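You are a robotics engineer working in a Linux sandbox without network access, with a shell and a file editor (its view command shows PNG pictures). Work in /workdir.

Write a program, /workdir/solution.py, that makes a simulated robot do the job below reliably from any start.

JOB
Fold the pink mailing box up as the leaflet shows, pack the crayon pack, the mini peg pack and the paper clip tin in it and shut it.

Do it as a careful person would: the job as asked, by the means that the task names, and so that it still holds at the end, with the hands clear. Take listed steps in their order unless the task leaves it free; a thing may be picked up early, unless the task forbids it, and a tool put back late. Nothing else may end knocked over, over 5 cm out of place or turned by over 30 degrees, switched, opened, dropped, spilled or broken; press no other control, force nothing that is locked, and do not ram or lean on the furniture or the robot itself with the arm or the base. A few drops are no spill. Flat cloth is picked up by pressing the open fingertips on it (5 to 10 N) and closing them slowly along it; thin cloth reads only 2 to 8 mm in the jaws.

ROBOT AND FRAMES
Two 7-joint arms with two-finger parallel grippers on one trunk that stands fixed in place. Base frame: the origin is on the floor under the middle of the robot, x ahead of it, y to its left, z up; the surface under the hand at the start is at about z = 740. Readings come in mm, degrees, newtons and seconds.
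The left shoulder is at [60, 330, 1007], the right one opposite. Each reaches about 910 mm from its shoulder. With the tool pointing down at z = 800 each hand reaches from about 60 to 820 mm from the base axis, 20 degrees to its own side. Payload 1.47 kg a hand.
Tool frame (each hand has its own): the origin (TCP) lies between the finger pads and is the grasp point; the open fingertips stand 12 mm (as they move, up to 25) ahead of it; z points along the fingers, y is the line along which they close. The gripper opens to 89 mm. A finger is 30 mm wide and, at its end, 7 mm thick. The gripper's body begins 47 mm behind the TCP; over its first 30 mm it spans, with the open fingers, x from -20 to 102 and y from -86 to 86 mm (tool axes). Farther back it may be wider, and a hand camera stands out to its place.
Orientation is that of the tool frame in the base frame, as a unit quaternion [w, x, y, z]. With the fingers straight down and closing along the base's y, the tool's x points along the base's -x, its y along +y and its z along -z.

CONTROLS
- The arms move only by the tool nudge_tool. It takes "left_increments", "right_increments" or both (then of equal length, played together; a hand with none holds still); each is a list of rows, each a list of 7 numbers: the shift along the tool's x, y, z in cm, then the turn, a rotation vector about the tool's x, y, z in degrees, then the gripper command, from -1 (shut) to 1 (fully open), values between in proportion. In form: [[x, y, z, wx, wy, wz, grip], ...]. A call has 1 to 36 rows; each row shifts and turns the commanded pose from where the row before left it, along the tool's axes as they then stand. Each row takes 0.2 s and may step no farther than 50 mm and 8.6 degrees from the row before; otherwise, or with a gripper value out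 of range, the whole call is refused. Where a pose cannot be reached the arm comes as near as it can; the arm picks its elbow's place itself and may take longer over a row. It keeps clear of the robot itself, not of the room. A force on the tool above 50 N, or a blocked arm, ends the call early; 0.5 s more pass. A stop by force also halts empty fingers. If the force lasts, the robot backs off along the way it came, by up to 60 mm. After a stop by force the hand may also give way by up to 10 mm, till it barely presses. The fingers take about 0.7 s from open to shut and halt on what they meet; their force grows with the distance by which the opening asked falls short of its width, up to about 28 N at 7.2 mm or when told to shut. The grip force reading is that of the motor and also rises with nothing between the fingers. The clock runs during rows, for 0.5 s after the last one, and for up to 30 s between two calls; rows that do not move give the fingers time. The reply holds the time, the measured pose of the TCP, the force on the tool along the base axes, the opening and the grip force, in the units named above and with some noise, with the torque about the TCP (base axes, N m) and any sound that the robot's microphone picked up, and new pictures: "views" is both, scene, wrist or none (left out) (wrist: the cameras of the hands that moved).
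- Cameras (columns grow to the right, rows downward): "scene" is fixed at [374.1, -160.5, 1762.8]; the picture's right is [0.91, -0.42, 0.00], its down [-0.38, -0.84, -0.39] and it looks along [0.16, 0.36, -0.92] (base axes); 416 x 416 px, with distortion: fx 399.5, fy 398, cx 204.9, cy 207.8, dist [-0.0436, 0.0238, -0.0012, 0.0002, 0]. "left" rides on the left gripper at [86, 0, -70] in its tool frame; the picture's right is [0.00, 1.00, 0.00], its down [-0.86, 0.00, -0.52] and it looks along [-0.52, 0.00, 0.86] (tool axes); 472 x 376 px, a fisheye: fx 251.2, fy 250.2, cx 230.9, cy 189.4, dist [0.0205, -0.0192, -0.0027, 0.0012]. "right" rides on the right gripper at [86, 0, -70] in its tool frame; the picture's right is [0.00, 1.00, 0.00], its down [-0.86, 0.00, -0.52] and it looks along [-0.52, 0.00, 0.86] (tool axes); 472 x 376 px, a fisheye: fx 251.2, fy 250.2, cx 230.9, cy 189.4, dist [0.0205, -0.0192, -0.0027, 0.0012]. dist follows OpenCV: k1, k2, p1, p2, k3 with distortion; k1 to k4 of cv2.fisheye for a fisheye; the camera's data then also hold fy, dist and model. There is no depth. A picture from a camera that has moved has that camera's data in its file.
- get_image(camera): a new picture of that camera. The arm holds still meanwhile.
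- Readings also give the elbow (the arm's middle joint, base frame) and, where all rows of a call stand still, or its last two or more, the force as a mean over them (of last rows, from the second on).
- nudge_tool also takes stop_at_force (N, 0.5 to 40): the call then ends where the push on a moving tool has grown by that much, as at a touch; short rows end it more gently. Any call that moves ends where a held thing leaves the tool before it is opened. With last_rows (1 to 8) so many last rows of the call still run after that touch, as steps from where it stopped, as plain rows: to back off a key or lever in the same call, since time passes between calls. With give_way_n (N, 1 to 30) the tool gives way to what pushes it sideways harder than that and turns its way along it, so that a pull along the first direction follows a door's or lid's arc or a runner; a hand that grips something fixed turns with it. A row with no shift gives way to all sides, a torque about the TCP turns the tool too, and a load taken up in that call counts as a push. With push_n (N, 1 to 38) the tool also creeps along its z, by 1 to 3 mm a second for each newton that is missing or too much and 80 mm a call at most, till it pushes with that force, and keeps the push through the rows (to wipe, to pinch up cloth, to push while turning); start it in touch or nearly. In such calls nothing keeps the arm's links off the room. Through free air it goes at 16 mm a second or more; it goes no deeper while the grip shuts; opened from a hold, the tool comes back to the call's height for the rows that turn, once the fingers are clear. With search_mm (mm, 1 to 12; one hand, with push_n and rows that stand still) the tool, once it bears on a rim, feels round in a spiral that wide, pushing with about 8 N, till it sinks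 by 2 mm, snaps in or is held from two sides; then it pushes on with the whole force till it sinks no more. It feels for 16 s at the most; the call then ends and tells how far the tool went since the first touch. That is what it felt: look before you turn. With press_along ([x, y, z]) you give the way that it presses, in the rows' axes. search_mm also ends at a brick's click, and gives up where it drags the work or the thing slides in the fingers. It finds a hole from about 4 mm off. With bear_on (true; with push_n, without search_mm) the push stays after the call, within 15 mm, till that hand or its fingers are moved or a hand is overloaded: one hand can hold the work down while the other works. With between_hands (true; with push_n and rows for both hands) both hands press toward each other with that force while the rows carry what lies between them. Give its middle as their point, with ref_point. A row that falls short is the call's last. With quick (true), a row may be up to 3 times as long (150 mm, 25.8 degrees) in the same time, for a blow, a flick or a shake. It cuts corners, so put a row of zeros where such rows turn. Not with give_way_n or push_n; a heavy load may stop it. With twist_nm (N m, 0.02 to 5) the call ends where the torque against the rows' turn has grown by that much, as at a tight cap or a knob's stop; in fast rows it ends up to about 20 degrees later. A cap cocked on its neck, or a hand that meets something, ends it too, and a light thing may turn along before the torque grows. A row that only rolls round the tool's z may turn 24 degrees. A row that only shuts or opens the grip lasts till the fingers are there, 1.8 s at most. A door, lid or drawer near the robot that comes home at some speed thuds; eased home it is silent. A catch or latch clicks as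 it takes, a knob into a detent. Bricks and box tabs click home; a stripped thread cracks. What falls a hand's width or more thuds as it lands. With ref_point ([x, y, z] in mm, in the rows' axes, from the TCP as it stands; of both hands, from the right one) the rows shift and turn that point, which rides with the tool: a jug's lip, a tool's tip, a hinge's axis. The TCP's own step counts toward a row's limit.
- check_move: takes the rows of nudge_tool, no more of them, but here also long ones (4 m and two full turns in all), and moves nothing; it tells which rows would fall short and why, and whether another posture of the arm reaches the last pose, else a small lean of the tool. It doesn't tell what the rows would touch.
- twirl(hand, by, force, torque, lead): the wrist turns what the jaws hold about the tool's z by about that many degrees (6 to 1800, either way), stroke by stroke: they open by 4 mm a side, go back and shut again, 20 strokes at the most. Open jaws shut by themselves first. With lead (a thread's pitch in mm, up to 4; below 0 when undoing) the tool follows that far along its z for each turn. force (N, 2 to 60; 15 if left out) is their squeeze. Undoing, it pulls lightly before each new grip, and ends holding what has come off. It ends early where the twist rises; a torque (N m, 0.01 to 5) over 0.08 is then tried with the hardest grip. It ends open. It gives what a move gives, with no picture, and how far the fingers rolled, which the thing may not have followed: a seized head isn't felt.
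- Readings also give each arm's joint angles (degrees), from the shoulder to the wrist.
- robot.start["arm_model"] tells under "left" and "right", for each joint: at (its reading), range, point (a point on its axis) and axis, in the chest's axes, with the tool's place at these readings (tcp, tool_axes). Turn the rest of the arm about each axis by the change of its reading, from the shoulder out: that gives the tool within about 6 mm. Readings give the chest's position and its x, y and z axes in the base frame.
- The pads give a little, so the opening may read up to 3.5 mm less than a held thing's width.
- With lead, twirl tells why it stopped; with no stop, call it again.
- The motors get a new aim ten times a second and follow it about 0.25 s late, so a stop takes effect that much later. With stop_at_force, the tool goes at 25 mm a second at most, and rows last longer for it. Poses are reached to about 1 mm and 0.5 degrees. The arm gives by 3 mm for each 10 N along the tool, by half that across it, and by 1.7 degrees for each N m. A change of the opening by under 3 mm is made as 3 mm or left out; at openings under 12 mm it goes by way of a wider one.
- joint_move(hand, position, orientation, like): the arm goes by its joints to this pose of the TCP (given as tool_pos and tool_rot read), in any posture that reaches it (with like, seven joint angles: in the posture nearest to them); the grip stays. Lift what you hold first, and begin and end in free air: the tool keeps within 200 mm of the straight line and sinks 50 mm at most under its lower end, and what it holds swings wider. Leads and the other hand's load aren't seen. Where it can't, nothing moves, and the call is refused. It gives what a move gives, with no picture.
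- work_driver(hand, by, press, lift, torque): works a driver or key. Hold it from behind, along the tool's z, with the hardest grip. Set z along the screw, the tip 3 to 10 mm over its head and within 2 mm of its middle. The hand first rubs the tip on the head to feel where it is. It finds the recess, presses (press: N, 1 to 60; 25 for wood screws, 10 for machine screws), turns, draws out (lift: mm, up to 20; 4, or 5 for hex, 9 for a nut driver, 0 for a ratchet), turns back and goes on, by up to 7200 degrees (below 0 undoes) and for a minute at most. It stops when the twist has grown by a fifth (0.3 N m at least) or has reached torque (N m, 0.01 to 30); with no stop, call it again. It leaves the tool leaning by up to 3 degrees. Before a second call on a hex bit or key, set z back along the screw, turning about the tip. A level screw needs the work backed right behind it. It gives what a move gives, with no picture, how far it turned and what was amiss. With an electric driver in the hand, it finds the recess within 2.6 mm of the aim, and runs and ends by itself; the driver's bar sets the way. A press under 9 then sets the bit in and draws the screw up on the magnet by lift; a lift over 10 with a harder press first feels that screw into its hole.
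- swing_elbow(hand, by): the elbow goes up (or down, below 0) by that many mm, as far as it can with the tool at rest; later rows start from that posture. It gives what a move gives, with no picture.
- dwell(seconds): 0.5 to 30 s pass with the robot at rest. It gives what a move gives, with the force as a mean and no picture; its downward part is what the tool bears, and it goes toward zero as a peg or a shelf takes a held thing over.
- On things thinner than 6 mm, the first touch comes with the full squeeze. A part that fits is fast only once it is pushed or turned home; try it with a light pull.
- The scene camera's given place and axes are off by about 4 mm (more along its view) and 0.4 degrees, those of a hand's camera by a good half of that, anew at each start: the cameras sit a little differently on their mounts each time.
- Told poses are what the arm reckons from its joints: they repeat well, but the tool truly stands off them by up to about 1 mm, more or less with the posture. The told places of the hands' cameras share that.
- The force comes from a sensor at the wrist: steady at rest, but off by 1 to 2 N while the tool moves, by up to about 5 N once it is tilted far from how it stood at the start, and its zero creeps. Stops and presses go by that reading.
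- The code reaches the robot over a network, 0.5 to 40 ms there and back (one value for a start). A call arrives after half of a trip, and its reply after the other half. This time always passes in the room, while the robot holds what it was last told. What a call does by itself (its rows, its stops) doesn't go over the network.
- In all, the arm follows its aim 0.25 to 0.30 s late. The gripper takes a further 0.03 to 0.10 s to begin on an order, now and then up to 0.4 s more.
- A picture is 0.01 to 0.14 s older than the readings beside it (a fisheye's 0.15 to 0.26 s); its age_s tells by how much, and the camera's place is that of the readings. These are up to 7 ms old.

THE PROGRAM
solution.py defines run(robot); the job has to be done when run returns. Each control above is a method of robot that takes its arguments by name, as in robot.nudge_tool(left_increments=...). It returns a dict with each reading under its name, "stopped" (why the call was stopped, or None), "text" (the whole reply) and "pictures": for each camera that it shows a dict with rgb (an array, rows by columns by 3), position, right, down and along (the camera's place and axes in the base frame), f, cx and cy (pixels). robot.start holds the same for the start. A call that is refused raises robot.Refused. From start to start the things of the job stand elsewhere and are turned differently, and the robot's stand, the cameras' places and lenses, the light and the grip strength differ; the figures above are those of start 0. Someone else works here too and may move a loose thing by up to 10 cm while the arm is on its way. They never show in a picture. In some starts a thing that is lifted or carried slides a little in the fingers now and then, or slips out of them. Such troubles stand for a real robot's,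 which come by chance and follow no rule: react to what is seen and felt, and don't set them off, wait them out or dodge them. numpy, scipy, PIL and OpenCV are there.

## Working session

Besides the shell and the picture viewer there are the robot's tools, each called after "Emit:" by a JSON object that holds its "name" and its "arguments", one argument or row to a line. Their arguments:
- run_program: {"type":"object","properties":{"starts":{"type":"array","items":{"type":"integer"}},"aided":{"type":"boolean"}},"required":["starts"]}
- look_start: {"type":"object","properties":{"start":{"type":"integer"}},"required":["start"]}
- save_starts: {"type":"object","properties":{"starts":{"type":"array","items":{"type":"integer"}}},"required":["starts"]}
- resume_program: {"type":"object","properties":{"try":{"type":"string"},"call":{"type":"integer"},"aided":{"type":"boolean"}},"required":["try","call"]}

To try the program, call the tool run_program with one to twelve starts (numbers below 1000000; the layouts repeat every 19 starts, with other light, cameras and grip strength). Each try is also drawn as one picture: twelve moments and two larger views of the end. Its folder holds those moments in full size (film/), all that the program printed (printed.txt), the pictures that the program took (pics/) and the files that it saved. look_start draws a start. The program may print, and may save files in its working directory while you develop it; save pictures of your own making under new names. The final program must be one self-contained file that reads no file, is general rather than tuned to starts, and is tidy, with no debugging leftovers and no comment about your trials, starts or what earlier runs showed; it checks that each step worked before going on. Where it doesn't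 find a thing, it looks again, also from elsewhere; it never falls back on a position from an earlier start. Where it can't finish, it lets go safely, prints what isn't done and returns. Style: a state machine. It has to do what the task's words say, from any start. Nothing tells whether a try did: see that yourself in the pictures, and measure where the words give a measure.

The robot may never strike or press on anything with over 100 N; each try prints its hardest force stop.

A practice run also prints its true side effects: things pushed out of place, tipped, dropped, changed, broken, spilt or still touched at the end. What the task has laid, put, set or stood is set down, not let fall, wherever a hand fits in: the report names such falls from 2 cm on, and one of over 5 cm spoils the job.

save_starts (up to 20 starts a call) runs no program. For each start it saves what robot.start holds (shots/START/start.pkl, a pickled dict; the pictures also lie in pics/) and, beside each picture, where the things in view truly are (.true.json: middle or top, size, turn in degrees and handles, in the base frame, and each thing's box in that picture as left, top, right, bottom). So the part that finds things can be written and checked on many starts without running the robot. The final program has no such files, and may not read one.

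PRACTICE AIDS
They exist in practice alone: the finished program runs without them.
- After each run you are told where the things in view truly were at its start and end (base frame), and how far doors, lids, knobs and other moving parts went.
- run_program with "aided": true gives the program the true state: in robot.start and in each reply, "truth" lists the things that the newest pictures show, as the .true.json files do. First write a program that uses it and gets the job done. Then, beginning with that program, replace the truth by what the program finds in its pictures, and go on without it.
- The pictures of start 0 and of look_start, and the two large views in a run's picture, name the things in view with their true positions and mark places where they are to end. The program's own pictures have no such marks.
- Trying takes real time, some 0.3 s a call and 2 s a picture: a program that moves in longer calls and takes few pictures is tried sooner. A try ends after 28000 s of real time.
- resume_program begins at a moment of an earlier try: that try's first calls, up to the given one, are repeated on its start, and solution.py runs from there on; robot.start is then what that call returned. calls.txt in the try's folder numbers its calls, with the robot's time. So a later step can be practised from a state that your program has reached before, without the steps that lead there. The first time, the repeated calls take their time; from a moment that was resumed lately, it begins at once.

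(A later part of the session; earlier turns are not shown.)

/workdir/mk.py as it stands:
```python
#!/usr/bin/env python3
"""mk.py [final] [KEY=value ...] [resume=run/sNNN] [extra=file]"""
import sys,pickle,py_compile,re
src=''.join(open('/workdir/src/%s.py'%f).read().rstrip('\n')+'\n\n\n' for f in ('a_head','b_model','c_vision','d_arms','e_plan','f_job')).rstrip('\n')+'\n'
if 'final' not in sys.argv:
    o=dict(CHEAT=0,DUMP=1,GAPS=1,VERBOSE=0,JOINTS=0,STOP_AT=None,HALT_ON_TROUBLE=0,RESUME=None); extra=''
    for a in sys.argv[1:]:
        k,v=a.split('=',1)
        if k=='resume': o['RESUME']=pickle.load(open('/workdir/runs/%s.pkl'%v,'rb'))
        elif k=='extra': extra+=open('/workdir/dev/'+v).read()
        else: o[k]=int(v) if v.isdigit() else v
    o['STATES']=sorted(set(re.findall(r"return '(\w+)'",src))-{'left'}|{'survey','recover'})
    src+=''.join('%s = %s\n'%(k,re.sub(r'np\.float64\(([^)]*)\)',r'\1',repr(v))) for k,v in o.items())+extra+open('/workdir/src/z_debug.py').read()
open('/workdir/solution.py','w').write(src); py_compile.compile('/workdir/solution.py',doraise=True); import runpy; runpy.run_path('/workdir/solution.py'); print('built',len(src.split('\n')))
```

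```bash
cd /workdir && cat src/b_model.py src/e_plan.py
```

```text
# --------------------------------------------------------------------------------------- models

CARD = 3.0
HALF_DEPTH, HALF_WIDTH = 66.5, 86.5
WALL, LID, FLAP = 53.5, 122.0, 45.0
EAR_HINGE, WING_HINGE = 63.5, 81.4
RIM = WALL + CARD
LID_HINGE = vec(-HALF_DEPTH, 0, WALL + CARD / 2)
SIDE_BEND, EAR_BEND, PINCH_HEIGHT = 142.0, {1: 150.0, -1: 160.0}, 20.0
SPRING = 0.58


class Panel:
    """One panel of the blank: its outline as it lies flat, and the crease that joins its parent."""

    def __init__(self, parent, hinge, out, outline):
        self.parent, self.hinge, self.out = parent, vec(*hinge, CARD / 2), vec(*out, 0)
        self.outline = np.array([(x, y, CARD / 2) for x, y in outline])
        self.reach = float(np.max((self.outline - self.hinge) @ self.out))
        self.low, self.high = self.outline.min(0) - CARD / 2 * EZ, self.outline.max(0) + CARD / 2 * EZ
        points, normals = [], []
        for start, end in zip(self.outline, np.roll(self.outline, -1, 0)):
            count = int(round(length(end - start) / 7))
            normal = np.cross(end - start, EZ) / length(end - start)
            normal *= np.sign(normal @ (start - self.outline.mean(0)))
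            points += [start + (end - start) * (i + 0.5) / count for i in range(count)]
            normals += [normal] * count
        self.points, self.normals = np.array(points), np.array(normals)
        face = grid(*[np.linspace(a, b, int((b - a) / 5) + 2) for a, b in zip(self.low[:2], self.high[:2])], CARD / 2)
        face = face.reshape(-1, 3)
        self.face = face[(((face[:, None] - self.points) * self.normals).sum(2) < 0.5).all(1)]
        self.cut = ~self.on_crease(self.points) if parent else np.zeros(len(points), bool)

    def on_crease(self, points):
        return np.abs((points - self.hinge) @ self.out) < 0.6

    def ray(self, angle):
        """The direction from the crease to the free edge, at this fold angle."""
        return self.out * cos(angle) + EZ * sin(angle)


def side(sign):
    return 'side%+d' % sign


def ear(end, sign):
    return '%s ear%+d' % ('front' if end > 0 else 'back', sign)


def wing(sign):
    return 'wing%+d' % sign


def make_panels():
    def strip(parent, start, end, width, end_width):
        outline = [(start, width), (end, end_width), (end, -end_width), (start, -width)]
        return Panel(parent, (start, 0), (np.sign(end - start), 0), outline)

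    panels = {'bottom': strip(None, -HALF_DEPTH, HALF_DEPTH, HALF_WIDTH, HALF_WIDTH),
              'front wall': strip('bottom', HALF_DEPTH, 120, 86.5, 86.5),
              'wall top': strip('front wall', 120, 126.5, 84, 84),
              'inner wall': strip('wall top', 126.5, 178, 83, 80),
              'back wall': strip('bottom', -HALF_DEPTH, -120, 86.5, 86.5),
              'lid': strip('back wall', -120, -242, WING_HINGE, WING_HINGE),
              'flap': strip('lid', -242, -242 - FLAP, 80, 70)}
    side_shape = [(-EAR_HINGE, HALF_WIDTH), (-EAR_HINGE, 138), (EAR_HINGE, 138), (EAR_HINGE, HALF_WIDTH)]
    ear_shape = [(EAR_HINGE, 89.5), (EAR_HINGE, 136.5), (105, 136.5), (122, 127), (122, 89.5)]
    wing_shape = [(-124, WING_HINGE), (-127, 92), (-133, 101), (-145, 112), (-160, 120), (-175, 126),
                  (-220, 126), (-235, WING_HINGE)]
    for s in (1, -1):
        panels[side(s)] = Panel('bottom', (0, s * HALF_WIDTH), (0, s), [(x, s * y) for x, y in side_shape])
        panels[wing(s)] = Panel('lid', (0, s * WING_HINGE), (0, s), [(x, s * y) for x, y in wing_shape])
        for e in (1, -1):
            panels[ear(e, s)] = Panel(side(s), (e * EAR_HINGE, 0), (e, 0), [(e * x, s * y) for x, y in ear_shape])
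    for panel in panels.values():
        if panel.parent:
            panels[panel.parent].cut &= ~panel.on_crease(panels[panel.parent].points)
    return panels


PANELS = make_panels()
BLANK_MIDDLE = vec(-55, 0, 0)
BLANK_PARTS = [(vec(-54.5, 0), vec(232.5, 87)), (vec(-56.5, 0), vec(178.5, 138))]


def family(name):
    """A panel and all that hang on it."""
    return [name] + [n for child, panel in PANELS.items() if panel.parent == name for n in family(child)]


def place_panels(frame, angles):
    """For each panel, the rotation and shift that take its flat outline to where it is now."""
    places = {'bottom': (frame.axes, frame.origin)}
    for name, panel in PANELS.items():
        if panel.parent:
            rot, shift = places[panel.parent]
            if angles.get(name):
                folded = rot @ turn(angles[name] * np.cross(panel.out, EZ))
                rot, shift = folded, shift + (rot - folded) @ panel.hinge
            places[name] = rot, shift
    return places


def face_points(frame, angles):
    """Points all over the box's panels."""
    return np.vstack([PANELS[name].face @ rot.T + shift for name, (rot, shift) in place_panels(frame, angles).items()])


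def tip(width):
    """How far the fingertips stand ahead of the TCP at this opening."""
    return float(np.interp(width, [0, 11, 22, 45, 67, 89], [24.4, 25, 25.1, 23.4, 19.5, 12.2]))


SHUT_TIP = (0, 0, tip(0))


def hand_blocks(width):
    """The hand's outline as blocks in tool axes: (lower corner, upper corner) each."""
    half, end, knuckle = width / 2, tip(width), np.interp(width, [0, 44, 89], [53, 71, 86])
    link = (knuckle + half + 12) / 2
    return np.array([[(-15, half, end - 55), (15, half + 11.5, end)],
                     [(-15, -half - 11.5, end - 55), (15, -half, end)],
                     [(-13, half, -45), (13, link, -28)],
                     [(-13, -link, -45), (13, -half, -28)],
                     [(-13, -knuckle, -62), (13, knuckle, -45)],
                     [(-22, -51, -100), (31, 51, -45)],
                     [(-36, -46, -155), (36, 46, -100)],
                     [(-56, -17, -118), (-30, 17, -82)],
                     [(-42, -42, -292), (42, 42, -155)],
                     [(36, -6, -125), (80, 6, -88)],
                     [(76, -17, -98), (110, 17, -66)]], float)


def hand_corners(position, rot, width):
    """Points all over the hand, in the base frame."""
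    points = [np.stack(np.meshgrid(*[np.linspace(a, b, int((b - a) / 30) + 2) for a, b in block.T]), -1)
              .reshape(-1, 3) for block in hand_blocks(width)]
    return np.vstack(points) @ rot.T + position


def hand_gap(first, second):
    """The least distance between two hands, each given as (position, orientation, opening)."""
    gaps = []
    for one, (position, rot, width) in ((first, second), (second, first)):
        points, blocks = ((hand_corners(*one) - position) @ rot)[:, None], hand_blocks(width)
        outside = np.maximum(blocks[:, 0] - points, points - blocks[:, 1])
        gaps.append((length(np.maximum(outside, 0)) + np.minimum(outside.max(2), 0)).min())
    return min(gaps)


def reach_left(hand, position, rot):
    """How much farther from its shoulder the arm could take this pose."""
    wrist = position - WRIST * rot[:, 2] - SHOULDER[hand]
    aside = length(wrist - (wrist @ rot[:, 2]) * rot[:, 2])
    return 649 - np.hypot(aside - 76, wrist @ rot[:, 2])


def blocked(eye, points, blocks):
    """Which sight lines from `eye` to `points` pass one of the blocks (rot, shift, low, high)."""
    hit = np.zeros(len(points), bool)
    for rot, shift, low, high in blocks:
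        start, way = (eye - shift) @ rot, (points - eye) @ rot + 1e-9
        near, far = (low - start) / way, (high - start) / way
        enter, leave = np.minimum(near, far).max(1), np.maximum(near, far).min(1)
        hit |= (enter < leave) & (leave > 0) & (enter < 1)
    return hit


THING_HEIGHT = 16.0


class Thing:
    """A thing to pack: the sizes of its top and label, its colour, its place across the box, and
    the rolls of the hand with which it fits in beside the others.

    Once it has fallen it may lie any way up, and its top may be `raised` above where it lies flat.
    If it stays so after it was `tugged` at, it is `wedged` and has to be lifted out.
    """

    def __init__(self, name, size, label, colour, berth, rolls):
        self.name, self.size, self.label, self.colour = name, size, label, colour
        self.berth, self.rolls = berth, rolls
        self.round = size[0] == size[1]
        self.radius = size[0] / 2 if self.round else np.hypot(*size) / 2
        self.frame, self.floor, self.raised = None, 0.0, 0.0
        self.fallen = self.tugged = self.wedged = self.packed = False
        top = grid(*[np.linspace(-extent / 2, extent / 2, int(extent / 5) + 2) for extent in size], THING_HEIGHT)
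        self.top = top[length(top[..., :2]) < self.radius + 1]


# The leaflet is a board that leans back; its pink drawings lie at (across, up the slope) on it.
LEAFLET_SLOPE, LEAFLET_DEPTH = 54.0, 195.0
LEAFLET_DRAWINGS = [(-100, 52), (105, 48), (-153, 142), (-52, 142), (48, 142), (153, 145),
                    (-157, 228), (-55, 235), (50, 235), (155, 235)]
LEAFLET_BOARD = np.array([(x, y, x * np.tan(np.radians(LEAFLET_SLOPE)) + 5)
                          for x in np.arange(0, LEAFLET_DEPTH, 5) for y in np.arange(-210, 211, 5)])
LEAFLET_FOOTPRINT = np.array([(0, y, 0) for y in range(-210, 211, 30)]
                             + [(x, y, 0) for x in range(30, 200, 40) for y in (-210, 210)], float)


# ------------------------------------------------------------------------------------- planning

class Relief:
    """How high the given points stand over each spot of the table, widened by a margin."""

    def __init__(self, points, margin):
        heights = np.full((320, 360), TABLE, np.float32)
        np.maximum.at(heights, self.cells(points), points[:, 2])
        self.heights = cv2.dilate(heights, np.ones((2 * (margin // 5) + 1,) * 2, np.uint8))

    @staticmethod
    def cells(points):
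        return tuple(np.clip(((points[:, :2] + (200, 900)) / 5).astype(int), 0, (319, 359)).T)

    def lift(self, points):
        """How far these points have to rise to be clear."""
        return float((self.heights[self.cells(points)] - points[:, 2]).max())

    def hits(self, points):
        heights = self.heights[self.cells(points)]
        return bool(((heights > points[:, 2]) & (heights > TABLE)).any())


def fingertip(rot, width, toward):
    """The inner edge of the tip of that finger which stands on the side `toward`, in tool axes."""
    return 0, np.sign(rot[:, 1] @ toward) * width / 2, tip(width)


def pressing(box, point, rot):
    """The pose in which the shut fingertips just touch a level face at `point`."""
    lowest = 15 * abs(rot[2, 0]) + 6 * abs(rot[2, 1])
    return box.pose(vec(*point) + lowest * EZ, rot, SHUT_TIP)


class Fold:
    """The poses in which one finger scoops a panel up by its free edge and bends it over."""

    def __init__(self, hand, name, along, roll):
        self.hand, self.name, self.panel = hand, name, PANELS[name]
        self.hinge = self.panel.hinge + along * np.abs(np.cross(self.panel.out, EZ))
        self.steep, self.slanted = (downward(roll, azimuth(self.panel.out), lean) for lean in (6, 22))
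        self.finger = fingertip(self.slanted, 30, self.panel.out)

    def beside(self, box):
        out = self.panel.out
        return *box.pose(self.hinge + (self.panel.reach + 7) * out, self.steep, fingertip(self.steep, 40, out)), 40

    def at(self, box, point):
        return *box.pose(point, self.slanted, self.finger), 30

    def beyond(self, box, angle):
        return self.at(box, self.hinge + (self.panel.reach + 9) * self.panel.ray(angle))

    def bending(self, box, angle, depth=13):
        ray = self.panel.ray(angle)
        edge = self.hinge + self.panel.reach * ray + CARD / 2 * self.panel.ray(angle - 90)
        return self.at(box, edge + depth * (self.slanted[:, 2] if angle < 68 else -ray))


def ease(hand, position, rot, *_):
    """How far a pose is from the limits of the arm and of the wrist's roll."""
    return min(reach_left(hand, position, rot) - 10, 160 - abs(wrist_roll(hand, position, rot)))


def plan_first_side(box, relief, edge):
    """Which side to fold where the blank lies, and how; gives the fold and where to hold the card."""
    options = []
    for sign, hand, offset, roll in product((1, -1), OTHER, range(-90, 91, 45), (0, 180)):
        away = offset - 90 * sign
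        fold = Fold(hand, side(sign), -30 * cos(away), roll)
        hold = (35 * cos(away), -sign * (25 + 25 * cos(offset)), CARD), downward(away, away, 18)
        holder = *pressing(box, *hold), 0
        poses = [fold.beside(box)] + [fold.bending(box, angle) for angle in (30, 90, SIDE_BEND)]
        wrists = [(p - WRIST * rot[:, 2])[1] for p, rot, _ in (poses[-1], holder)]
        margins = [min(ease(hand, *pose) for pose in poses), ease(OTHER[hand], *holder),
                   SIDE[hand] * (wrists[0] - wrists[1]) - 40, edge.local(poses[0][0])[0] - 35]
        if min(margins) > -40:
            margins.append(2 * min(hand_gap(pose, holder) for pose in poses[2:]) - 10)
            margins.append(-100 if any(relief.hits(hand_corners(*pose)) for pose in poses + [holder]) else 100)
            options.append((min(margins) + 0.1 * np.minimum(margins, 100).mean(), fold, hold))
    if not options:
        raise Trouble('no side of the blank is within reach')
    return max(options, key=lambda option: option[0])[1:]


def blank_distance(points):
    """How far points, given in the box's frame, lie outside the flat blank."""
    return np.minimum(*[length(np.maximum(np.abs(points[..., :2] - middle) - half, 0)) for middle, half in BLANK_PARTS])


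def plan_slide(box, goal, turning, hand, pinch, leaflet, things, edge):
    """The frames through which to drag the blank so that it stays clear of all else, and their cost."""
    spots = np.vstack([leaflet.world(LEAFLET_FOOTPRINT)] + [thing.frame.origin for thing in things])
    radii = np.r_[np.full(len(LEAFLET_FOOTPRINT), 30), [thing.radius + 20 for thing in things]]
    weights = np.r_[np.full(len(LEAFLET_FOOTPRINT), 20), [0.5] * len(things)]
    corners = np.array([(*(middle + half * signs), 0) for middle, half in BLANK_PARTS
                        for signs in product((1, -1), (1, -1))])
    start = box.world(BLANK_MIDDLE)
    middles = grid(np.arange(start[0] % 20 + 260, 780, 20), np.arange(start[1] % 20 - 360, 440, 20), TABLE)
    moves = list(product(range(-2, 3), range(-2, 3)))
    angles = box.angle + np.r_[np.zeros(6), np.linspace(0, turning, int(abs(turning) / 8) + 2), np.full(6, turning)]
    cost, choices = 1e6 * (length(middles - start) > 1), []
    for angle in angles:
        axes = turn(angle * EZ)
        origins = middles - axes @ BLANK_MIDDLE
        outline, grip = origins[:, :, None] + corners @ axes.T, origins + axes @ pinch
        near = np.maximum(radii - blank_distance((spots - origins[:, :, None]) @ axes), 0) @ weights
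        limits = [outline[..., 0].min(2) - PLATFORM_EDGE, ROOM_WIDTH - np.abs(outline[..., 1]).max(2),
                  edge.local(origins)[..., 0] - 90, 690 - length((grip - SHOULDER[hand])[..., :2]),
                  grip[..., 0] - 280, 150 + SIDE[hand] * grip[..., 1]]
        padded = np.pad(cost, 2, constant_values=1e9)
        ways = np.array([padded[2 - i:, 2 - j:][:len(cost), :cost.shape[1]] + i * i + j * j for i, j in moves])
        cost = ways.min(0) + near + 20 * np.maximum(-np.array(limits), 0).sum(0)
        choices.append(ways.argmin(0))
    cell = np.unravel_index(length(middles - goal.world(BLANK_MIDDLE)).argmin(), cost.shape)
    total, frames = cost[cell], [Frame(*goal.origin[:2], angles[-1])]
    for angle, choice in zip(angles[::-1], choices[::-1]):
        frames.insert(0, Frame(*(middles[cell] - turn(angle * EZ) @ BLANK_MIDDLE)[:2], angle))
        cell = tuple(np.subtract(cell, moves[choice[cell]]))
    return total, [box] + frames


def plan_drag(box, goal, sign, leaflet, things, edge):
    """The hand, its roll and the frames for dragging the blank by a raised side, as far as the wrist allows."""
    options, pinch, shortest = [], vec(0, sign * HALF_WIDTH, PINCH_HEIGHT), wrap(goal.angle - box.angle)
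    turnings = [shortest] + [shortest - 360 * np.sign(shortest)] * int(abs(shortest) > 130)
    for hand, turning in product(OTHER, turnings):
        cost, frames = plan_slide(box, goal, turning, hand, pinch, leaflet, things, edge)
        for roll in (0, 180):
            rolls = np.unwrap([wrist_roll(hand, *frame.pose(pinch, downward(roll))) for frame in frames], period=360)
            count = int(np.cumprod(np.abs(rolls) < 155).sum())
            if count > 1:
                options.append((cost + 0.3 * np.abs(rolls).max() + 100 * (len(frames) - count),
                                hand, roll, frames, count))
    return min(options, key=lambda option: option[0])[1:]


def plan_pull(thing, relief):
    """The hand and the pose in which its shut fingertips best reach the top of a thing."""
    options = []
    for hand, lean, swerve, roll in product(OTHER, range(10, 61, 10), range(-180, 180, 30), (180, 90, -90)):
        toward = azimuth(SHOULDER[hand] - thing.frame.origin) + swerve - thing.frame.angle
        rot = downward(toward + roll, toward, lean)
        point = (thing.floor + THING_HEIGHT) * EZ - 4 * heading(toward)
        pose = thing.frame.pose(point, rot, (-15 * (roll == 180), 0, tip(0)))
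        margin = min(ease(hand, *pose), SIDE[hand] * pose[0][1] + 150, 30)
        cost = 0.2 * (lean + abs(swerve)) + 20 * (roll != 180) + 100 * relief.hits(hand_corners(*pose, 0))
        options.append((margin - cost, hand, pose))
    return max(options, key=lambda option: option[0])[1:]


class Grasp:
    """A way to take a thing from above, across its width or along its length.

    One that leans on a wall is taken `aside` of its middle, down its slope.
    """

    def __init__(self, hand, thing, roll, aside):
        self.hand, self.thing, self.roll = hand, thing, roll
        self.spot = aside * heading(roll) + max(0.7 * thing.raised - abs(aside), 0) * EZ
        self.width = thing.size[0 if roll % 180 else 1]
        self.opening = min(self.width + 22, 88)

    def pose(self, frame, floor):
        return frame.pose(self.spot + (floor + 3) * EZ, downward(self.roll), (0, 0, tip(self.width)))


def plan_grasp(thing, frame, relief):
    """The easiest grasp on a thing lying there that is within reach and clear of all else, or None."""
    options = [(0, None)]
    rolls, asides = ({*thing.rolls, 0, 180}, range(-30, 31, 6)) if thing.wedged else (thing.rolls, [0])
    for hand, roll, aside in product(OTHER, rolls, asides):
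        grasp = Grasp(hand, thing, roll, aside)
        position, rot = grasp.pose(frame, thing.floor)
        margin = min(ease(hand, position, rot), ease(hand, position + 75 * EZ, rot), SIDE[hand] * position[1] + 150)
        if margin > 0 and not relief.hits(hand_corners(position, rot, grasp.opening)):
            options.append((min(margin, 40) + 0.05 * SIDE[hand] * position[1] + 100 - 3 * abs(aside), grasp))
    return max(options, key=lambda option: option[0])[1]


def plan_parking(thing, hand, standing, coming, edge):
    """The nearest place where a thing is easy to grip.

    It is clear of the points that are `standing` or `coming`, and the straight way to it of the former.
    """
    def room(points, taken):
        return KDTree(taken[:, :2]).query(points[..., :2])[0] - thing.radius

    start, relief = thing.frame.origin, Relief(standing, 15)
    spots = grid(np.arange(300, 800, 12), np.arange(-450, 451, 12), TABLE).reshape(-1, 3)
    way = room(np.linspace(start, spots, 12), standing)
    margins = [room(spots, np.vstack([standing, *coming])) - 32, 3 * (way.min(0) - min(way[0, 0] - 2, 10)),
               edge.local(spots)[:, 0] - 50 - thing.radius, 680 - length((spots - SHOULDER[hand])[:, :2]),
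               SIDE[hand] * spots[:, 1] + 130]
    costs = length(spots - start) - 20 * np.minimum(margins, 0).sum(0)
    places = [Frame(x, y, thing.frame.angle) for x, y, _ in spots[np.argsort(costs)[:200]]]
    return next((place for place in places if plan_grasp(thing, place, relief)), places[0])
```

```bash
cd /workdir && cat src/c_vision.py
```

```text
# --------------------------------------------------------------------------------------- vision

CREASE_SPREAD, MOUNT_SPREAD = 3.0, [2, 2, 2, 0.25, 0.25, 0.25]


def pink(r, g, b):
    return np.minimum(r + b - 2 * g, 4 * (r - b) + 0.2)


def teal(r, g, b):
    return np.minimum(g - r, 1.5 * (b - r))


def yellow(r, g, b):
    return np.minimum(g - b, r - b)


def purple(r, g, b):
    return np.minimum(b - g, 2 * (b - r) + 0.5)


def no_tin(*channels):
    return np.max([measure(*channels) for measure in (pink, teal, yellow)], 0)


class Camera:
    """What is learnt about a hand's camera: its colour cast and how it sits on its mount."""

    def __init__(self):
        self.white = None
        self.mount = np.zeros(6)


class Picture:
    """A fisheye picture, with the hands that stand in its way."""

    def __init__(self, data, camera, hands):
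        self.data, self.camera = data, camera
        self.eye = vec(*data['position'])
        self.axes = np.array([data['right'], data['down'], data['along']], float)
        self.rgb = cv2.GaussianBlur(np.asarray(data['rgb'], np.float32), (0, 0), 0.6)
        self.blocks = [(rot, position, low - 4, high + 4) for position, rot, width in hands
                       for low, high in hand_blocks(width)[:9 if length(position - self.eye) < 115 else None]]
        self.bright = self.rgb.mean(2)
        if camera.white is None:
            plain = self.rgb[(self.bright > 90) & (self.rgb.max(2) < 245)]
            camera.white = np.median(plain / plain.mean(1, keepdims=True), 0).astype(np.float32)
        red, green, blue = np.moveaxis(self.rgb, 2, 0)
        self.card = (red + blue - 2 * green) / (cv2.GaussianBlur(self.bright, (0, 0), 5) + 15)

    def colour(self, measure):
        """A colour measure of each pixel, whatever the light."""
        balanced = self.rgb / self.camera.white
        return measure(*np.moveaxis(balanced / (balanced.mean(2, keepdims=True) + 15), 2, 0))

    def project(self, points, mount=None):
        mount = self.camera.mount if mount is None else mount
        rays = (points - self.eye) @ self.axes.T - mount[:3]
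        rays = rays - np.cross(np.radians(mount[3:]), rays)
        radius = length(rays[..., :2]) + 1e-9
        angle = np.minimum(np.arctan2(radius, rays[..., 2]), 1.4)
        bent = angle * np.polyval(list(self.data['dist'])[::-1] + [1], angle ** 2)
        focal, centre = vec(self.data['f'], self.data['fy']), vec(self.data['cx'], self.data['cy'])
        return rays[..., :2] * (bent / radius)[..., None] * focal + centre

    def shows(self, points, margin=2):
        """Which points lie inside the picture with no hand before them."""
        flat = points.reshape(-1, 3)
        pixels = self.project(flat)
        seen = ((pixels >= margin) & (pixels < vec(*self.bright.shape[::-1]) - 1 - margin)).all(1)
        seen &= length(pixels - vec(self.data['cx'], self.data['cy'])) < self.data['f'] - margin
        seen[seen] = ~blocked(self.eye, flat[seen], self.blocks)
        return seen.reshape(points.shape[:-1])

    def read(self, image, points):
        return read_pixels(image, self.project(points))


def read_pixels(image, pixels):
    pixels = np.asarray(pixels, np.float32)
    rows = pixels.reshape(len(pixels), -1, 2)
    values = cv2.remap(image, rows, None, cv2.INTER_LINEAR, borderMode=cv2.BORDER_REPLICATE)
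    return values.reshape(pixels.shape[:-1])


def pink_evidence(pictures, points):
    """From -1 to 1, how surely the pictures show pink at these points; near cameras count more."""
    votes, weights = np.zeros(points.shape[:-1]), np.zeros(points.shape[:-1])
    for picture in pictures:
        glare = picture.rgb[..., 0] > 230
        image = np.where(glare, (picture.card - 0.015) / 0.03, (picture.colour(pink) - 0.1) / 0.07)
        vote = picture.read(np.where(picture.bright < 30, -0.3, image.clip(-1, 1)), points)
        weight = picture.shows(points) * (300 / length(points - picture.eye)) ** 2
        votes, weights = votes + vote * weight, weights + weight
    return (votes / (weights + 0.03)).astype(np.float32)


def find_box(pictures, angles, headings=range(-180, 180, 3)):
    """Where on the table the box, folded this far, matches the pink best; None if nowhere well."""
    cell, storey, half = 5.0, 25.0, 55
    xs, ys = np.arange(-100, 1150, cell), np.arange(-750, 750, cell)
    points = face_points(Frame(0, 0, 0), angles) - BLANK_MIDDLE - TABLE * EZ
    layers = np.round(points[:, 2] / storey).astype(int).clip(0)
    evidence = [pink_evidence(pictures, grid(xs, ys, TABLE + CARD + storey * k)) for k in range(layers.max() + 1)]
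    best = (0.0, None)
    for angle in headings:
        patterns = np.zeros((len(evidence), 2 * half + 1, 2 * half + 1), np.float32)
        np.add.at(patterns, (layers, *np.round((points @ turn(angle * EZ).T)[:, :2].T / cell + half).astype(int)), 1)
        shadow = cv2.morphologyEx(np.uint8(patterns.any(0)), cv2.MORPH_CLOSE, np.ones((3, 3)))
        patterns[0] -= cv2.dilate(shadow, np.ones((9, 9))) - shadow
        match = sum(cv2.matchTemplate(*pair, cv2.TM_CCORR) for pair in zip(evidence, patterns)) / np.abs(patterns).sum()
        i, j = np.unravel_index(match.argmax(), match.shape)
        if match[i, j] > best[0]:
            origin = Frame(xs[i + half], ys[j + half], angle).world(-BLANK_MIDDLE)
            best = match[i, j], Frame(*origin[:2], angle)
    return best[1] if best[0] > 0.25 else None


def card_edges(picture, places, names):
    """The points of these panels' edges where the picture should show the pink end.

    Gives each point's panel, its flat place, its pixel and the picture's direction out of the pink.
    """
    blocks = {name: (*places[name], PANELS[name].low, PANELS[name].high) for name in PANELS}
    owners, flats, pixels, normals = [], [], [], []
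    for name in names:
        panel, (rot, shift) = PANELS[name], places[name]
        eye = (picture.eye - shift) @ rot
        flat = panel.points + CARD / 2 * (np.sign(eye[2] - CARD / 2) * EZ - panel.normals * ~panel.cut[:, None])
        sight = (eye - flat) / length(eye - flat)[:, None]
        facing = np.abs(sight[:, 2])
        depth = (2.5 / np.maximum(facing, 0.2))[:, None] * panel.normals
        edge, inner, outer = (p @ rot.T + shift for p in (flat, flat - depth, flat + depth))
        others = [block for other, block in blocks.items() if other != name]
        rim = panel.cut & ((sight * panel.normals).sum(1) > 0.5)
        use = (facing > 0.12) & picture.shows(edge, 6) & ~blocked(picture.eye, inner, others)
        beyond = np.where(rim[:, None], edge + 2 * sight @ rot.T, outer - 150 * sight @ rot.T)
        use &= ~blocked(picture.eye, beyond, others)
        pixel = picture.project(edge)
        along = picture.project(edge + np.cross(panel.normals, EZ) @ rot.T) - pixel
        normal = along[:, ::-1] * [1, -1] / (length(along)[:, None] + 1e-9)
        normal *= np.sign((normal * (picture.project(outer) - pixel)).sum(1))[:, None]
        owners += [name] * int(use.sum())
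        flats.append(flat[use])
        pixels.append(pixel[use])
        normals.append(normal[use])
    return np.array(owners), np.vstack(flats), np.vstack(pixels), np.vstack(normals)


def pink_drop(picture, pixels, normals, offsets):
    """How much the pink fades across each edge point, at these offsets along its normal."""
    across = normals[:, None, None] * offsets[:, None, None]
    along = (normals[:, ::-1] * [1, -1])[:, None, None] * np.arange(-2, 3)[:, None]
    middle, half = pixels[:, None, None] + across + along, 1.3 * normals[:, None, None]
    return (read_pixels(picture.card, middle - half) - read_pixels(picture.card, middle + half)).mean(2)


def match_edges(picture, places, names, search):
    """Finds the edges in the picture, within `search` mm of where they are expected."""
    owners, flats, pixels, normals = card_edges(picture, places, names)
    if len(owners) == 0:
        return owners, flats, pixels, normals
    span = max(2.5, search * picture.data['f'] / length(places['bottom'][1] - picture.eye))
    offsets = np.arange(-np.ceil(span), np.ceil(span) + 0.1, 0.5)
    drop = pink_drop(picture, pixels, normals, offsets)
    best = np.clip((drop * (1 - 0.3 * (offsets / span) ** 2)).argmax(1), 1, len(offsets) - 2)
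    before, peak, after = (drop[np.arange(len(best)), best + k] for k in (-1, 0, 1))
    good = (peak > 0.05) & (peak >= before) & (peak > after)
    found = offsets[best] + 0.25 * (before - after) / np.minimum(before - 2 * peak + after, -1e-6)
    return owners[good], flats[good], (pixels + normals * found[:, None])[good], normals[good]


def fit_box(pictures, frame, angles, names, free=(), cameras=(), searches=(8, 4, 2)):
    """Fits the box's place, the `free` creases and the `cameras`' mounts to the panels' edges.

    Gives the frame, the angles, and about what share of the edge points in view agree with them.
    """
    spread = vec(10, 10, 4, *[CREASE_SPREAD] * len(free), *MOUNT_SPREAD * len(cameras))

    def unpack(values):
        changed = {**angles, **{name: angles.get(name, 0) + values[3 + i] for i, name in enumerate(free)}}
        return frame.moved(*values[:3]), changed, dict(zip(cameras, values[3 + len(free):].reshape(-1, 6)))

    def misses(values):
        moved, changed, mounts = unpack(values)
        places, parts = place_panels(moved, changed), []
        for picture, (owners, flats, pixels, normals) in zip(pictures, matches):
            points = np.zeros_like(flats)
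            for name in set(owners):
                points[owners == name] = flats[owners == name] @ places[name][0].T + places[name][1]
            parts.append(((picture.project(points, mounts.get(picture.camera)) - pixels) * normals).sum(1))
        return parts

    def costs(values, scale):
        miss = np.concatenate(misses(values)) / scale
        return np.r_[scale * np.sign(miss) * np.sqrt(np.log1p(miss ** 2)), values / spread]

    values = np.concatenate([np.zeros(3 + len(free))] + [camera.mount for camera in cameras])
    for search in searches:
        matches = [match_edges(p, place_panels(*unpack(values)[:2]), names, search) for p in pictures]
        values = least_squares(costs, values, args=(search / 3,), x_scale=spread, max_nfev=15).x
        for camera, mount in unpack(values)[2].items():
            camera.mount = mount
    agreeing = (np.abs(np.concatenate(misses(values))) < 1.2).sum()
    frame, angles, _ = unpack(values)
    in_view = sum(len(card_edges(picture, place_panels(frame, angles), names)[0]) for picture in pictures)
    return frame, angles, agreeing / (in_view + 80)


def crease_angle(pictures, frame, angles, name, most):
    """The fold angle at which a panel's edges stand out best."""
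    def strength(angle):
        places, drops = place_panels(frame, {**angles, name: angle}), [[]]
        for picture in pictures:
            _, _, pixels, normals = card_edges(picture, places, family(name))
            if len(pixels):
                drops.append(pink_drop(picture, pixels, normals, vec(-1, 0, 1)).mean(1))
        drops = np.concatenate(drops)
        return np.clip(drops, -0.2, 0.2).sum() / (len(drops) + 5)

    return float(max(np.arange(0, most + 1, 2.0), key=strength))


def level_patch(around, span, height, cell):
    """The points of a level square above the table."""
    offsets = np.arange(-int(span / cell), int(span / cell) + 1) * cell
    return grid(around[0] + offsets, around[1] + offsets, TABLE + height)


def find_label(picture, thing, around, span):
    """Looks for a thing's labelled top within `span` of a point; gives how well it matches, and its frame."""
    cell = 1.0 if span < 200 else 2.5
    top = level_patch(around, span, thing.floor + THING_HEIGHT, cell)
    colour = np.sqrt(np.clip(picture.read(picture.colour(thing.colour), top) / 0.8, 0.05, 1))
    evidence = np.float32((colour - 0.45) * picture.shows(top))
    spots, best = level_patch((0, 0), thing.radius + 15, 0, cell), (0.0, None)
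    for angle in [0] if thing.round else np.arange(0, 180, 2 * cell):
        local = np.abs(spots @ turn(angle * EZ))[..., :2]
        if thing.round:
            outside = length(local) - thing.label[0] / 2
            bands = (outside > -5) & (outside < 0), (outside > 0) & (outside < 5), (outside > 8) & (outside < 14)
        else:
            outside, off_label = ((local - vec(*extent) / 2).max(-1) for extent in (thing.size, thing.label))
            bands = (off_label > 0) & (outside < 0), (off_label > -5) & (off_label < 0), (outside > 8) & (outside < 14)
        pattern = sum(weight * band / band.sum() for weight, band in zip((1, -0.7, -0.5), bands))
        match = cv2.filter2D(evidence, -1, pattern, borderType=cv2.BORDER_CONSTANT)
        if match.max() > best[0]:
            best = float(match.max()), Frame(*top.reshape(-1, 3)[match.argmax(), :2], angle)
    return best


def find_disc(picture, thing, around, span):
    """Looks for a tin, whichever face is up: a disc whose outline is sharper than a shadow's."""
    def bearings(x, y):
        doubled = 2 * np.arctan2(y, x)
        return np.cos(doubled), np.sin(doubled)

    def mean_over(image, weights, area):
        return cv2.filter2D(np.float32(image), -1, weights * area / area.sum(), borderType=cv2.BORDER_CONSTANT)

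    top = level_patch(around, span, thing.floor + THING_HEIGHT, 1)
    level = np.log(picture.read(picture.bright, top) + 10)
    slope, soft_slope = (np.gradient(cv2.GaussianBlur(level, (0, 0), blur)) for blur in (1, 4))
    strength = np.clip((np.hypot(*slope) - 1.6 * np.hypot(*soft_slope)) / 0.01, 0, 1) * picture.shows(top)
    x, y, _ = np.moveaxis(level_patch((0, 0), thing.radius + 2, 0, 1), 2, 0)
    outside = np.hypot(x, y) - thing.radius
    match = sum(mean_over(strength * seen, wanted, np.abs(outside) < 1.5)
                for seen, wanted in zip(bearings(*slope), bearings(x, y)))
    match -= mean_over(picture.read(picture.colour(no_tin), top) > 0.2, 1, outside < -3)
    return float(match.max()) - 0.12, Frame(*top.reshape(-1, 3)[match.argmax(), :2], 0)


def find_patch(picture, thing, around, span):
    """Looks for a pack by its colour alone, whichever face is up; it scores less than a level label."""
    top = level_patch(around, span, thing.floor + THING_HEIGHT, 1)
    mask = np.uint8((picture.read(picture.colour(thing.colour), top) > 0.3) & picture.shows(top))
    mask = cv2.morphologyEx(mask, cv2.MORPH_CLOSE, np.ones((5, 5)))
    patches = cv2.findContours(mask.T.copy(), cv2.RETR_EXTERNAL, cv2.CHAIN_APPROX_SIMPLE)[0]
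    if not patches:
        return 0.0, None
    patch = max(map(cv2.convexHull, patches), key=cv2.contourArea)
    middle, extents, angle = cv2.minAreaRect(patch)
    frame = Frame(*top[0, 0, :2] + middle, angle + 90 * (extents[1] > extents[0]))
    return min(cv2.contourArea(patch) / np.prod(thing.size), 0.48), frame


def find_leaflet(pictures):
    """The frame at the middle of the leaflet's foot, its x pointing away from the robot."""
    drawings = np.array(LEAFLET_DRAWINGS, float)
    gaps = np.array([(x, y) for x in (-104, 0, 104) for y in (100, 190)] + [(x, 50) for x in (-180, -15, 45, 170)])
    across, up = np.vstack([drawings, gaps]).T
    spots = np.stack([up * cos(LEAFLET_SLOPE), -across, up * sin(LEAFLET_SLOPE)], -1)
    weights = np.r_[np.full(len(drawings), 1 / len(drawings)), np.full(len(gaps), -1 / len(gaps))]
    images = [cv2.GaussianBlur(np.clip(p.colour(pink), 0, 0.3) * (p.bright > 45), (0, 0), 2.5) for p in pictures]
    best = (0.0, None)
    for xs, ys, angles in ((np.arange(-250, 251, 12), np.arange(-400, 401, 12), range(-40, 41, 4)),
                           (np.arange(-15, 16, 3), np.arange(-15, 16, 3), range(-4, 5))):
        middle = best[1] or Frame(780, 50, 0)
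        feet = (grid(xs, ys, 0) + middle.origin).reshape(-1, 1, 3)
        for angle in middle.angle + np.array(angles):
            points = feet + spots @ turn(angle * EZ).T
            score = sum(p.read(image, points) @ weights for p, image in zip(pictures, images)) / len(pictures)
            if score.max() > best[0]:
                best = score.max(), Frame(*feet[score.argmax(), 0, :2], angle)
    return best[1], best[0]


def find_table_edge(pictures):
    """The frame on the table's near edge, its x pointing onto the table."""
    xs, ys = np.arange(100, 420, 2.0), np.arange(-400, 401, 10.0)
    table = grid(xs, ys, TABLE)
    rise = np.zeros((len(xs) - 4, len(ys)))
    for picture in pictures:
        level, seen = np.log(picture.read(picture.bright, table) + 20), picture.shows(table)
        rise += np.clip(level[4:] - level[:-4], 0, 0.8) * seen[4:] * seen[:-4]
    best = (0.0, None)
    for angle in np.arange(-20, 20.1, 0.5):
        rows = np.arange(len(rise))[:, None] - np.round(ys * np.tan(np.radians(angle)) / 2).astype(int)
        score = (rise[np.clip(rows, 0, len(rise) - 1), np.arange(len(ys))] * (rows >= 0)).mean(1)
        if score.max() > best[0]:
            best = score.max(), Frame(xs[score.argmax() + 2], 0, angle)
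    return best[1], best[0]
```

```bash
cd /workdir && ./mk.py final && awk 'length>120' solution.py | wc -l && python3 -m pyflakes solution.py 2>&1 | head; grep -nE "open\(|pickle|truth|Dev|debug" solution.py | head; cp solution.py dev/old/final_090.py
```

```text
built 1773
0
python3.13: No module named pyflakes
```

Emit:
{"name": "run_program", "arguments": {
  "starts": [100,101,102,103,104,105,106,107,108,109]
}}

```text
start 100: the program ran to its end; ended at 856 s after 398 calls; force stops 0; side effects: none; picture: runs/090_start100/film.png
truly, at the start (base frame, mm): pink mailing box middle [603.0, 44.0, 741.0], turned 75.0 degrees; crayon pack middle [783.0, -307.0, 748.0], turned -25.0 degrees; pink mailing box inside top [602.0, 44.0, 743.0], turned 75.0 degrees; mini peg pack middle [622.0, 288.0, 748.0], turned -5.0 degrees; paper clip tin middle [566.0, -181.0, 748.0], turned -94.0 degrees; pink mailing box right lid wing middle [451.0, 189.0, 741.0], turned to 0.0 degrees (shut 90.0, open 0.0); pink mailing box right back ear middle [543.0, 177.0, 741.0], turned to 0.0 degrees (shut 90.0, open 0.0); pink mailing box lid middle [428.0, 90.0, 741.0], turned to -0.0 degrees (shut 90.0, open 0.0); pink mailing box lid flap middle [347.0, 112.0, 741.0], turned to 0.0 degrees (shut 90.0, open 0.0); pink mailing box back wall middle [513.0, 68.0, 741.0], turned to -0.0 degrees (shut 90.0, open 0.0); pink mailing box left back ear middle [485.0, -42.0, 741.0], turned to 0.0 degrees (shut 90.0, open 0.0); pink mailing box left lid wing middle [399.0, -7.0, 741.0], turned to 0.0 degrees (shut 90.0, open 0.0); pink mailing box right side middle [632.0, 153.0, 741.0], turned to -0.0 degrees (shut 90.0, open 0.0); pink mailing box left side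 middle [574.0, -65.0, 741.0], turned to -0.0 degrees (shut 90.0, open 0.0); pink mailing box left front ear middle [664.0, -89.0, 741.0], turned to -0.0 degrees (shut 90.0, open 0.0); pink mailing box right front ear middle [722.0, 129.0, 741.0], turned to -0.0 degrees (shut 90.0, open 0.0)
truly, at the end (base frame, mm): pink mailing box middle [481.0, -53.0, 741.0], turned 1.0 degrees; pink mailing box wall top middle [482.0, -117.0, 795.0], turned to 90.2 degrees (shut 90.0, open 0.0); pink mailing box front wall middle [482.0, -120.0, 768.0], turned to 89.5 degrees (shut 90.0, open 0.0); pink mailing box lid flap middle [482.0, -108.0, 774.0], turned to 88.1 degrees (shut 90.0, open 0.0); pink mailing box inner wall middle [482.0, -113.0, 768.0], turned to 89.0 degrees (shut 90.0, open 0.0); pink mailing box right front ear middle [539.0, -116.0, 768.0], turned to 89.6 degrees (shut 90.0, open 0.0); pink mailing box lid middle [481.0, -46.0, 795.0], turned to 91.5 degrees (shut 90.0, open 0.0); pink mailing box left side middle [395.0, -54.0, 768.0], turned to 91.0 degrees (shut 90.0, open 0.0); pink mailing box right lid wing middle [562.0, -48.0, 776.0], turned to 93.3 degrees (shut 90.0, open 0.0); pink mailing box right side middle [568.0, -52.0, 768.0], turned to 89.4 degrees (shut 90.0, open 0.0); pink mailing box back wall middle [480.0, 15.0, 768.0], turned to 87.5 degrees (shut 90.0, open 0.0); pink mailing box right back ear middle [537.0, 11.0, 768.0], turned to 89.4 degrees (shut 90.0, open 0.0)
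truly, parts that move: pink mailing box right lid wing turns from 90 (shut) to 0 (open) degrees: 0 at the start, 0 to 161.4 on the way, 93.3 at the end; pink mailing box right back ear turns from 90 (shut) to 0 (open) degrees: 0 at the start, -2.5 to 155.5 on the way, 89.4 at the end; pink mailing box lid turns from 90 (shut) to 0 (open) degrees: -0 at the start, -0.3 to 91.5 on the way, 91.5 at the end; pink mailing box lid flap turns from 90 (shut) to 0 (open) degrees: 0 at the start, 0 to 110 on the way, 88.1 at the end; pink mailing box back wall turns from 90 (shut) to 0 (open) degrees: -0 at the start, -1.4 to 90.5 on the way, 87.5 at the end; pink mailing box left back ear turns from 90 (shut) to 0 (open) degrees: 0 at the start, -4 to 156.8 on the way, 89.5 at the end; pink mailing box left lid wing turns from 90 (shut) to 0 (open) degrees: 0 at the start, 0 to 158.1 on the way, 92.2 at the end; pink mailing box right side turns from 90 (shut) to 0 (open) degrees: -0 at the start, -0 to 135.7 on the way, 89.4 at the end
The box is folded, packed and shut.

start 101: the program ran to its end; ended at 864 s after 393 calls; force stops 0; side effects: none; picture: runs/090_start101/film.png
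truly, at the start (base frame, mm): pink mailing box middle [471.0, 188.0, 741.0], turned 137.0 degrees; crayon pack middle [665.0, -104.0, 748.0], turned 10.0 degrees; pink mailing box inside top [470.0, 187.0, 743.0], turned 137.0 degrees; mini peg pack middle [512.0, 443.0, 748.0], turned 64.0 degrees; paper clip tin middle [594.0, -291.0, 748.0], turned -118.0 degrees; pink mailing box right front ear middle [452.0, 333.0, 741.0], turned to -0.0 degrees (shut 90.0, open 0.0); pink mailing box front wall middle [535.0, 256.0, 741.0], turned to -0.0 degrees (shut 90.0, open 0.0); pink mailing box wall top middle [555.0, 278.0, 741.0], turned to -0.0 degrees (shut 90.0, open 0.0); pink mailing box right side middle [389.0, 266.0, 741.0], turned to -0.0 degrees (shut 90.0, open 0.0); pink mailing box left lid wing middle [419.0, -16.0, 741.0], turned to 0.0 degrees (shut 90.0, open 0.0); pink mailing box inner wall middle [576.0, 300.0, 741.0], turned to -0.0 degrees (shut 90.0, open 0.0); pink mailing box left back ear middle [490.0, 44.0, 741.0], turned to 0.0 degrees (shut 90.0, open 0.0); pink mailing box right back ear middle [325.0, 198.0, 741.0], turned to 0.0 degrees (shut 90.0, open 0.0); pink mailing box lid flap middle [290.0, -5.0, 741.0], turned to 0.0 degrees (shut 90.0, open 0.0); pink mailing box lid middle [347.0, 56.0, 741.0], turned to -0.0 degrees (shut 90.0, open 0.0); pink mailing box left front ear middle [617.0, 179.0, 741.0], turned to -0.0 degrees (shut 90.0, open 0.0)
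truly, at the end (base frame, mm): pink mailing box middle [476.0, -52.0, 741.0], turned 0.0 degrees; pink mailing box wall top middle [476.0, -115.0, 795.0], turned to 90.2 degrees (shut 90.0, open 0.0); pink mailing box front wall middle [476.0, -119.0, 768.0], turned to 89.5 degrees (shut 90.0, open 0.0); pink mailing box lid flap middle [476.0, -107.0, 771.0], turned to 86.5 degrees (shut 90.0, open 0.0); pink mailing box right front ear middle [534.0, -115.0, 768.0], turned to 89.6 degrees (shut 90.0, open 0.0); pink mailing box lid middle [476.0, -45.0, 794.0], turned to 93.1 degrees (shut 90.0, open 0.0); pink mailing box left side middle [390.0, -52.0, 768.0], turned to 90.7 degrees (shut 90.0, open 0.0); pink mailing box right lid wing middle [557.0, -48.0, 774.0], turned to 93.6 degrees (shut 90.0, open 0.0); pink mailing box right side middle [563.0, -52.0, 768.0], turned to 89.4 degrees (shut 90.0, open 0.0); pink mailing box back wall middle [476.0, 16.0, 768.0], turned to 87.7 degrees (shut 90.0, open 0.0); pink mailing box right back ear middle [534.0, 12.0, 768.0], turned to 89.5 degrees (shut 90.0, open 0.0)
truly, parts that move: pink mailing box right front ear turns from 90 (shut) to 0 (open) degrees: -0 at the start, -2.9 to 144.8 on the way, 89.6 at the end; pink mailing box front wall turns from 90 (shut) to 0 (open) degrees: -0 at the start, -0.1 to 91.5 on the way, 89.5 at the end; pink mailing box wall top turns from 90 (shut) to 0 (open) degrees: -0 at the start, -0 to 91.7 on the way, 90.2 at the end; pink mailing box right side turns from 90 (shut) to 0 (open) degrees: -0 at the start, -0 to 135.9 on the way, 89.4 at the end; pink mailing box left lid wing turns from 90 (shut) to 0 (open) degrees: 0 at the start, 0 to 159 on the way, 92.4 at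 the end; pink mailing box inner wall turns from 90 (shut) to 0 (open) degrees: -0 at the start, -0 to 138.4 on the way, 89.1 at the end; pink mailing box left back ear turns from 90 (shut) to 0 (open) degrees: 0 at the start, -2.2 to 158 on the way, 89.5 at the end; pink mailing box right back ear turns from 90 (shut) to 0 (open) degrees: 0 at the start, -2.9 to 165.7 on the way, 89.5 at the end
The box is folded, packed and shut.

start 102: the program ran to its end; ended at 843 s after 392 calls; force stops 0; side effects: none; picture: runs/090_start102/film.png
truly, at the start (base frame, mm): pink mailing box middle [611.0, 41.0, 741.0], turned 101.0 degrees; crayon pack middle [851.0, -145.0, 748.0], turned -114.0 degrees; pink mailing box inside top [610.0, 41.0, 743.0], turned 101.0 degrees; mini peg pack middle [691.0, 369.0, 748.0], turned -127.0 degrees; paper clip tin middle [720.0, -217.0, 748.0], turned -105.0 degrees; pink mailing box left lid wing middle [450.0, -94.0, 741.0], turned to 0.0 degrees (shut 90.0, open 0.0); pink mailing box left back ear middle [542.0, -87.0, 741.0], turned to 0.0 degrees (shut 90.0, open 0.0); pink mailing box right lid wing middle [411.0, 105.0, 741.0], turned to 0.0 degrees (shut 90.0, open 0.0); pink mailing box right back ear middle [499.0, 134.0, 741.0], turned to 0.0 degrees (shut 90.0, open 0.0); pink mailing box lid middle [433.0, 6.0, 741.0], turned to -0.0 degrees (shut 90.0, open 0.0); pink mailing box lid flap middle [352.0, -10.0, 741.0], turned to 0.0 degrees (shut 90.0, open 0.0); pink mailing box back wall middle [520.0, 23.0, 741.0], turned to -0.0 degrees (shut 90.0, open 0.0); pink mailing box right side middle [589.0, 152.0, 741.0], turned to -0.0 degrees (shut 90.0, open 0.0); pink mailing box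 left side middle [633.0, -70.0, 741.0], turned to -0.0 degrees (shut 90.0, open 0.0); pink mailing box right front ear middle [680.0, 170.0, 741.0], turned to -0.0 degrees (shut 90.0, open 0.0); pink mailing box left front ear middle [724.0, -52.0, 741.0], turned to -0.0 degrees (shut 90.0, open 0.0)
truly, at the end (base frame, mm): pink mailing box middle [502.0, -54.0, 741.0], turned -1.0 degrees; pink mailing box wall top middle [501.0, -118.0, 794.0], turned to 91.3 degrees (shut 90.0, open 0.0); pink mailing box front wall middle [501.0, -121.0, 768.0], turned to 89.5 degrees (shut 90.0, open 0.0); pink mailing box lid flap middle [501.0, -109.0, 775.0], turned to 88.4 degrees (shut 90.0, open 0.0); pink mailing box inner wall middle [501.0, -114.0, 768.0], turned to 87.9 degrees (shut 90.0, open 0.0); pink mailing box right front ear middle [558.0, -119.0, 768.0], turned to 89.6 degrees (shut 90.0, open 0.0); pink mailing box lid middle [502.0, -47.0, 796.0], turned to 91.2 degrees (shut 90.0, open 0.0); pink mailing box left side middle [416.0, -52.0, 768.0], turned to 90.4 degrees (shut 90.0, open 0.0); pink mailing box right lid wing middle [583.0, -52.0, 776.0], turned to 93.9 degrees (shut 90.0, open 0.0); pink mailing box right side middle [589.0, -56.0, 768.0], turned to 89.4 degrees (shut 90.0, open 0.0); pink mailing box back wall middle [504.0, 14.0, 768.0], turned to 87.5 degrees (shut 90.0, open 0.0); pink mailing box right back ear middle [561.0, 8.0, 768.0], turned to 89.4 degrees (shut 90.0, open 0.0)
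truly, parts that move: pink mailing box left lid wing turns from 90 (shut) to 0 (open) degrees: 0 at the start, 0 to 157.4 on the way, 91.8 at the end; pink mailing box left back ear turns from 90 (shut) to 0 (open) degrees: 0 at the start, -4.2 to 159.9 on the way, 89.5 at the end; pink mailing box right lid wing turns from 90 (shut) to 0 (open) degrees: 0 at the start, 0 to 161.5 on the way, 93.9 at the end; pink mailing box right back ear turns from 90 (shut) to 0 (open) degrees: 0 at the start, -2.7 to 156 on the way, 89.4 at the end; pink mailing box lid turns from 90 (shut) to 0 (open) degrees: -0 at the start, -0.4 to 91.2 on the way, 91.2 at the end; pink mailing box lid flap turns from 90 (shut) to 0 (open) degrees: 0 at the start, 0 to 109.3 on the way, 88.4 at the end; pink mailing box back wall turns from 90 (shut) to 0 (open) degrees: -0 at the start, -1.4 to 90.5 on the way, 87.5 at the end; pink mailing box right side turns from 90 (shut) to 0 (open) degrees: -0 at the start, -0 to 135.8 on the way, 89.4 at the end
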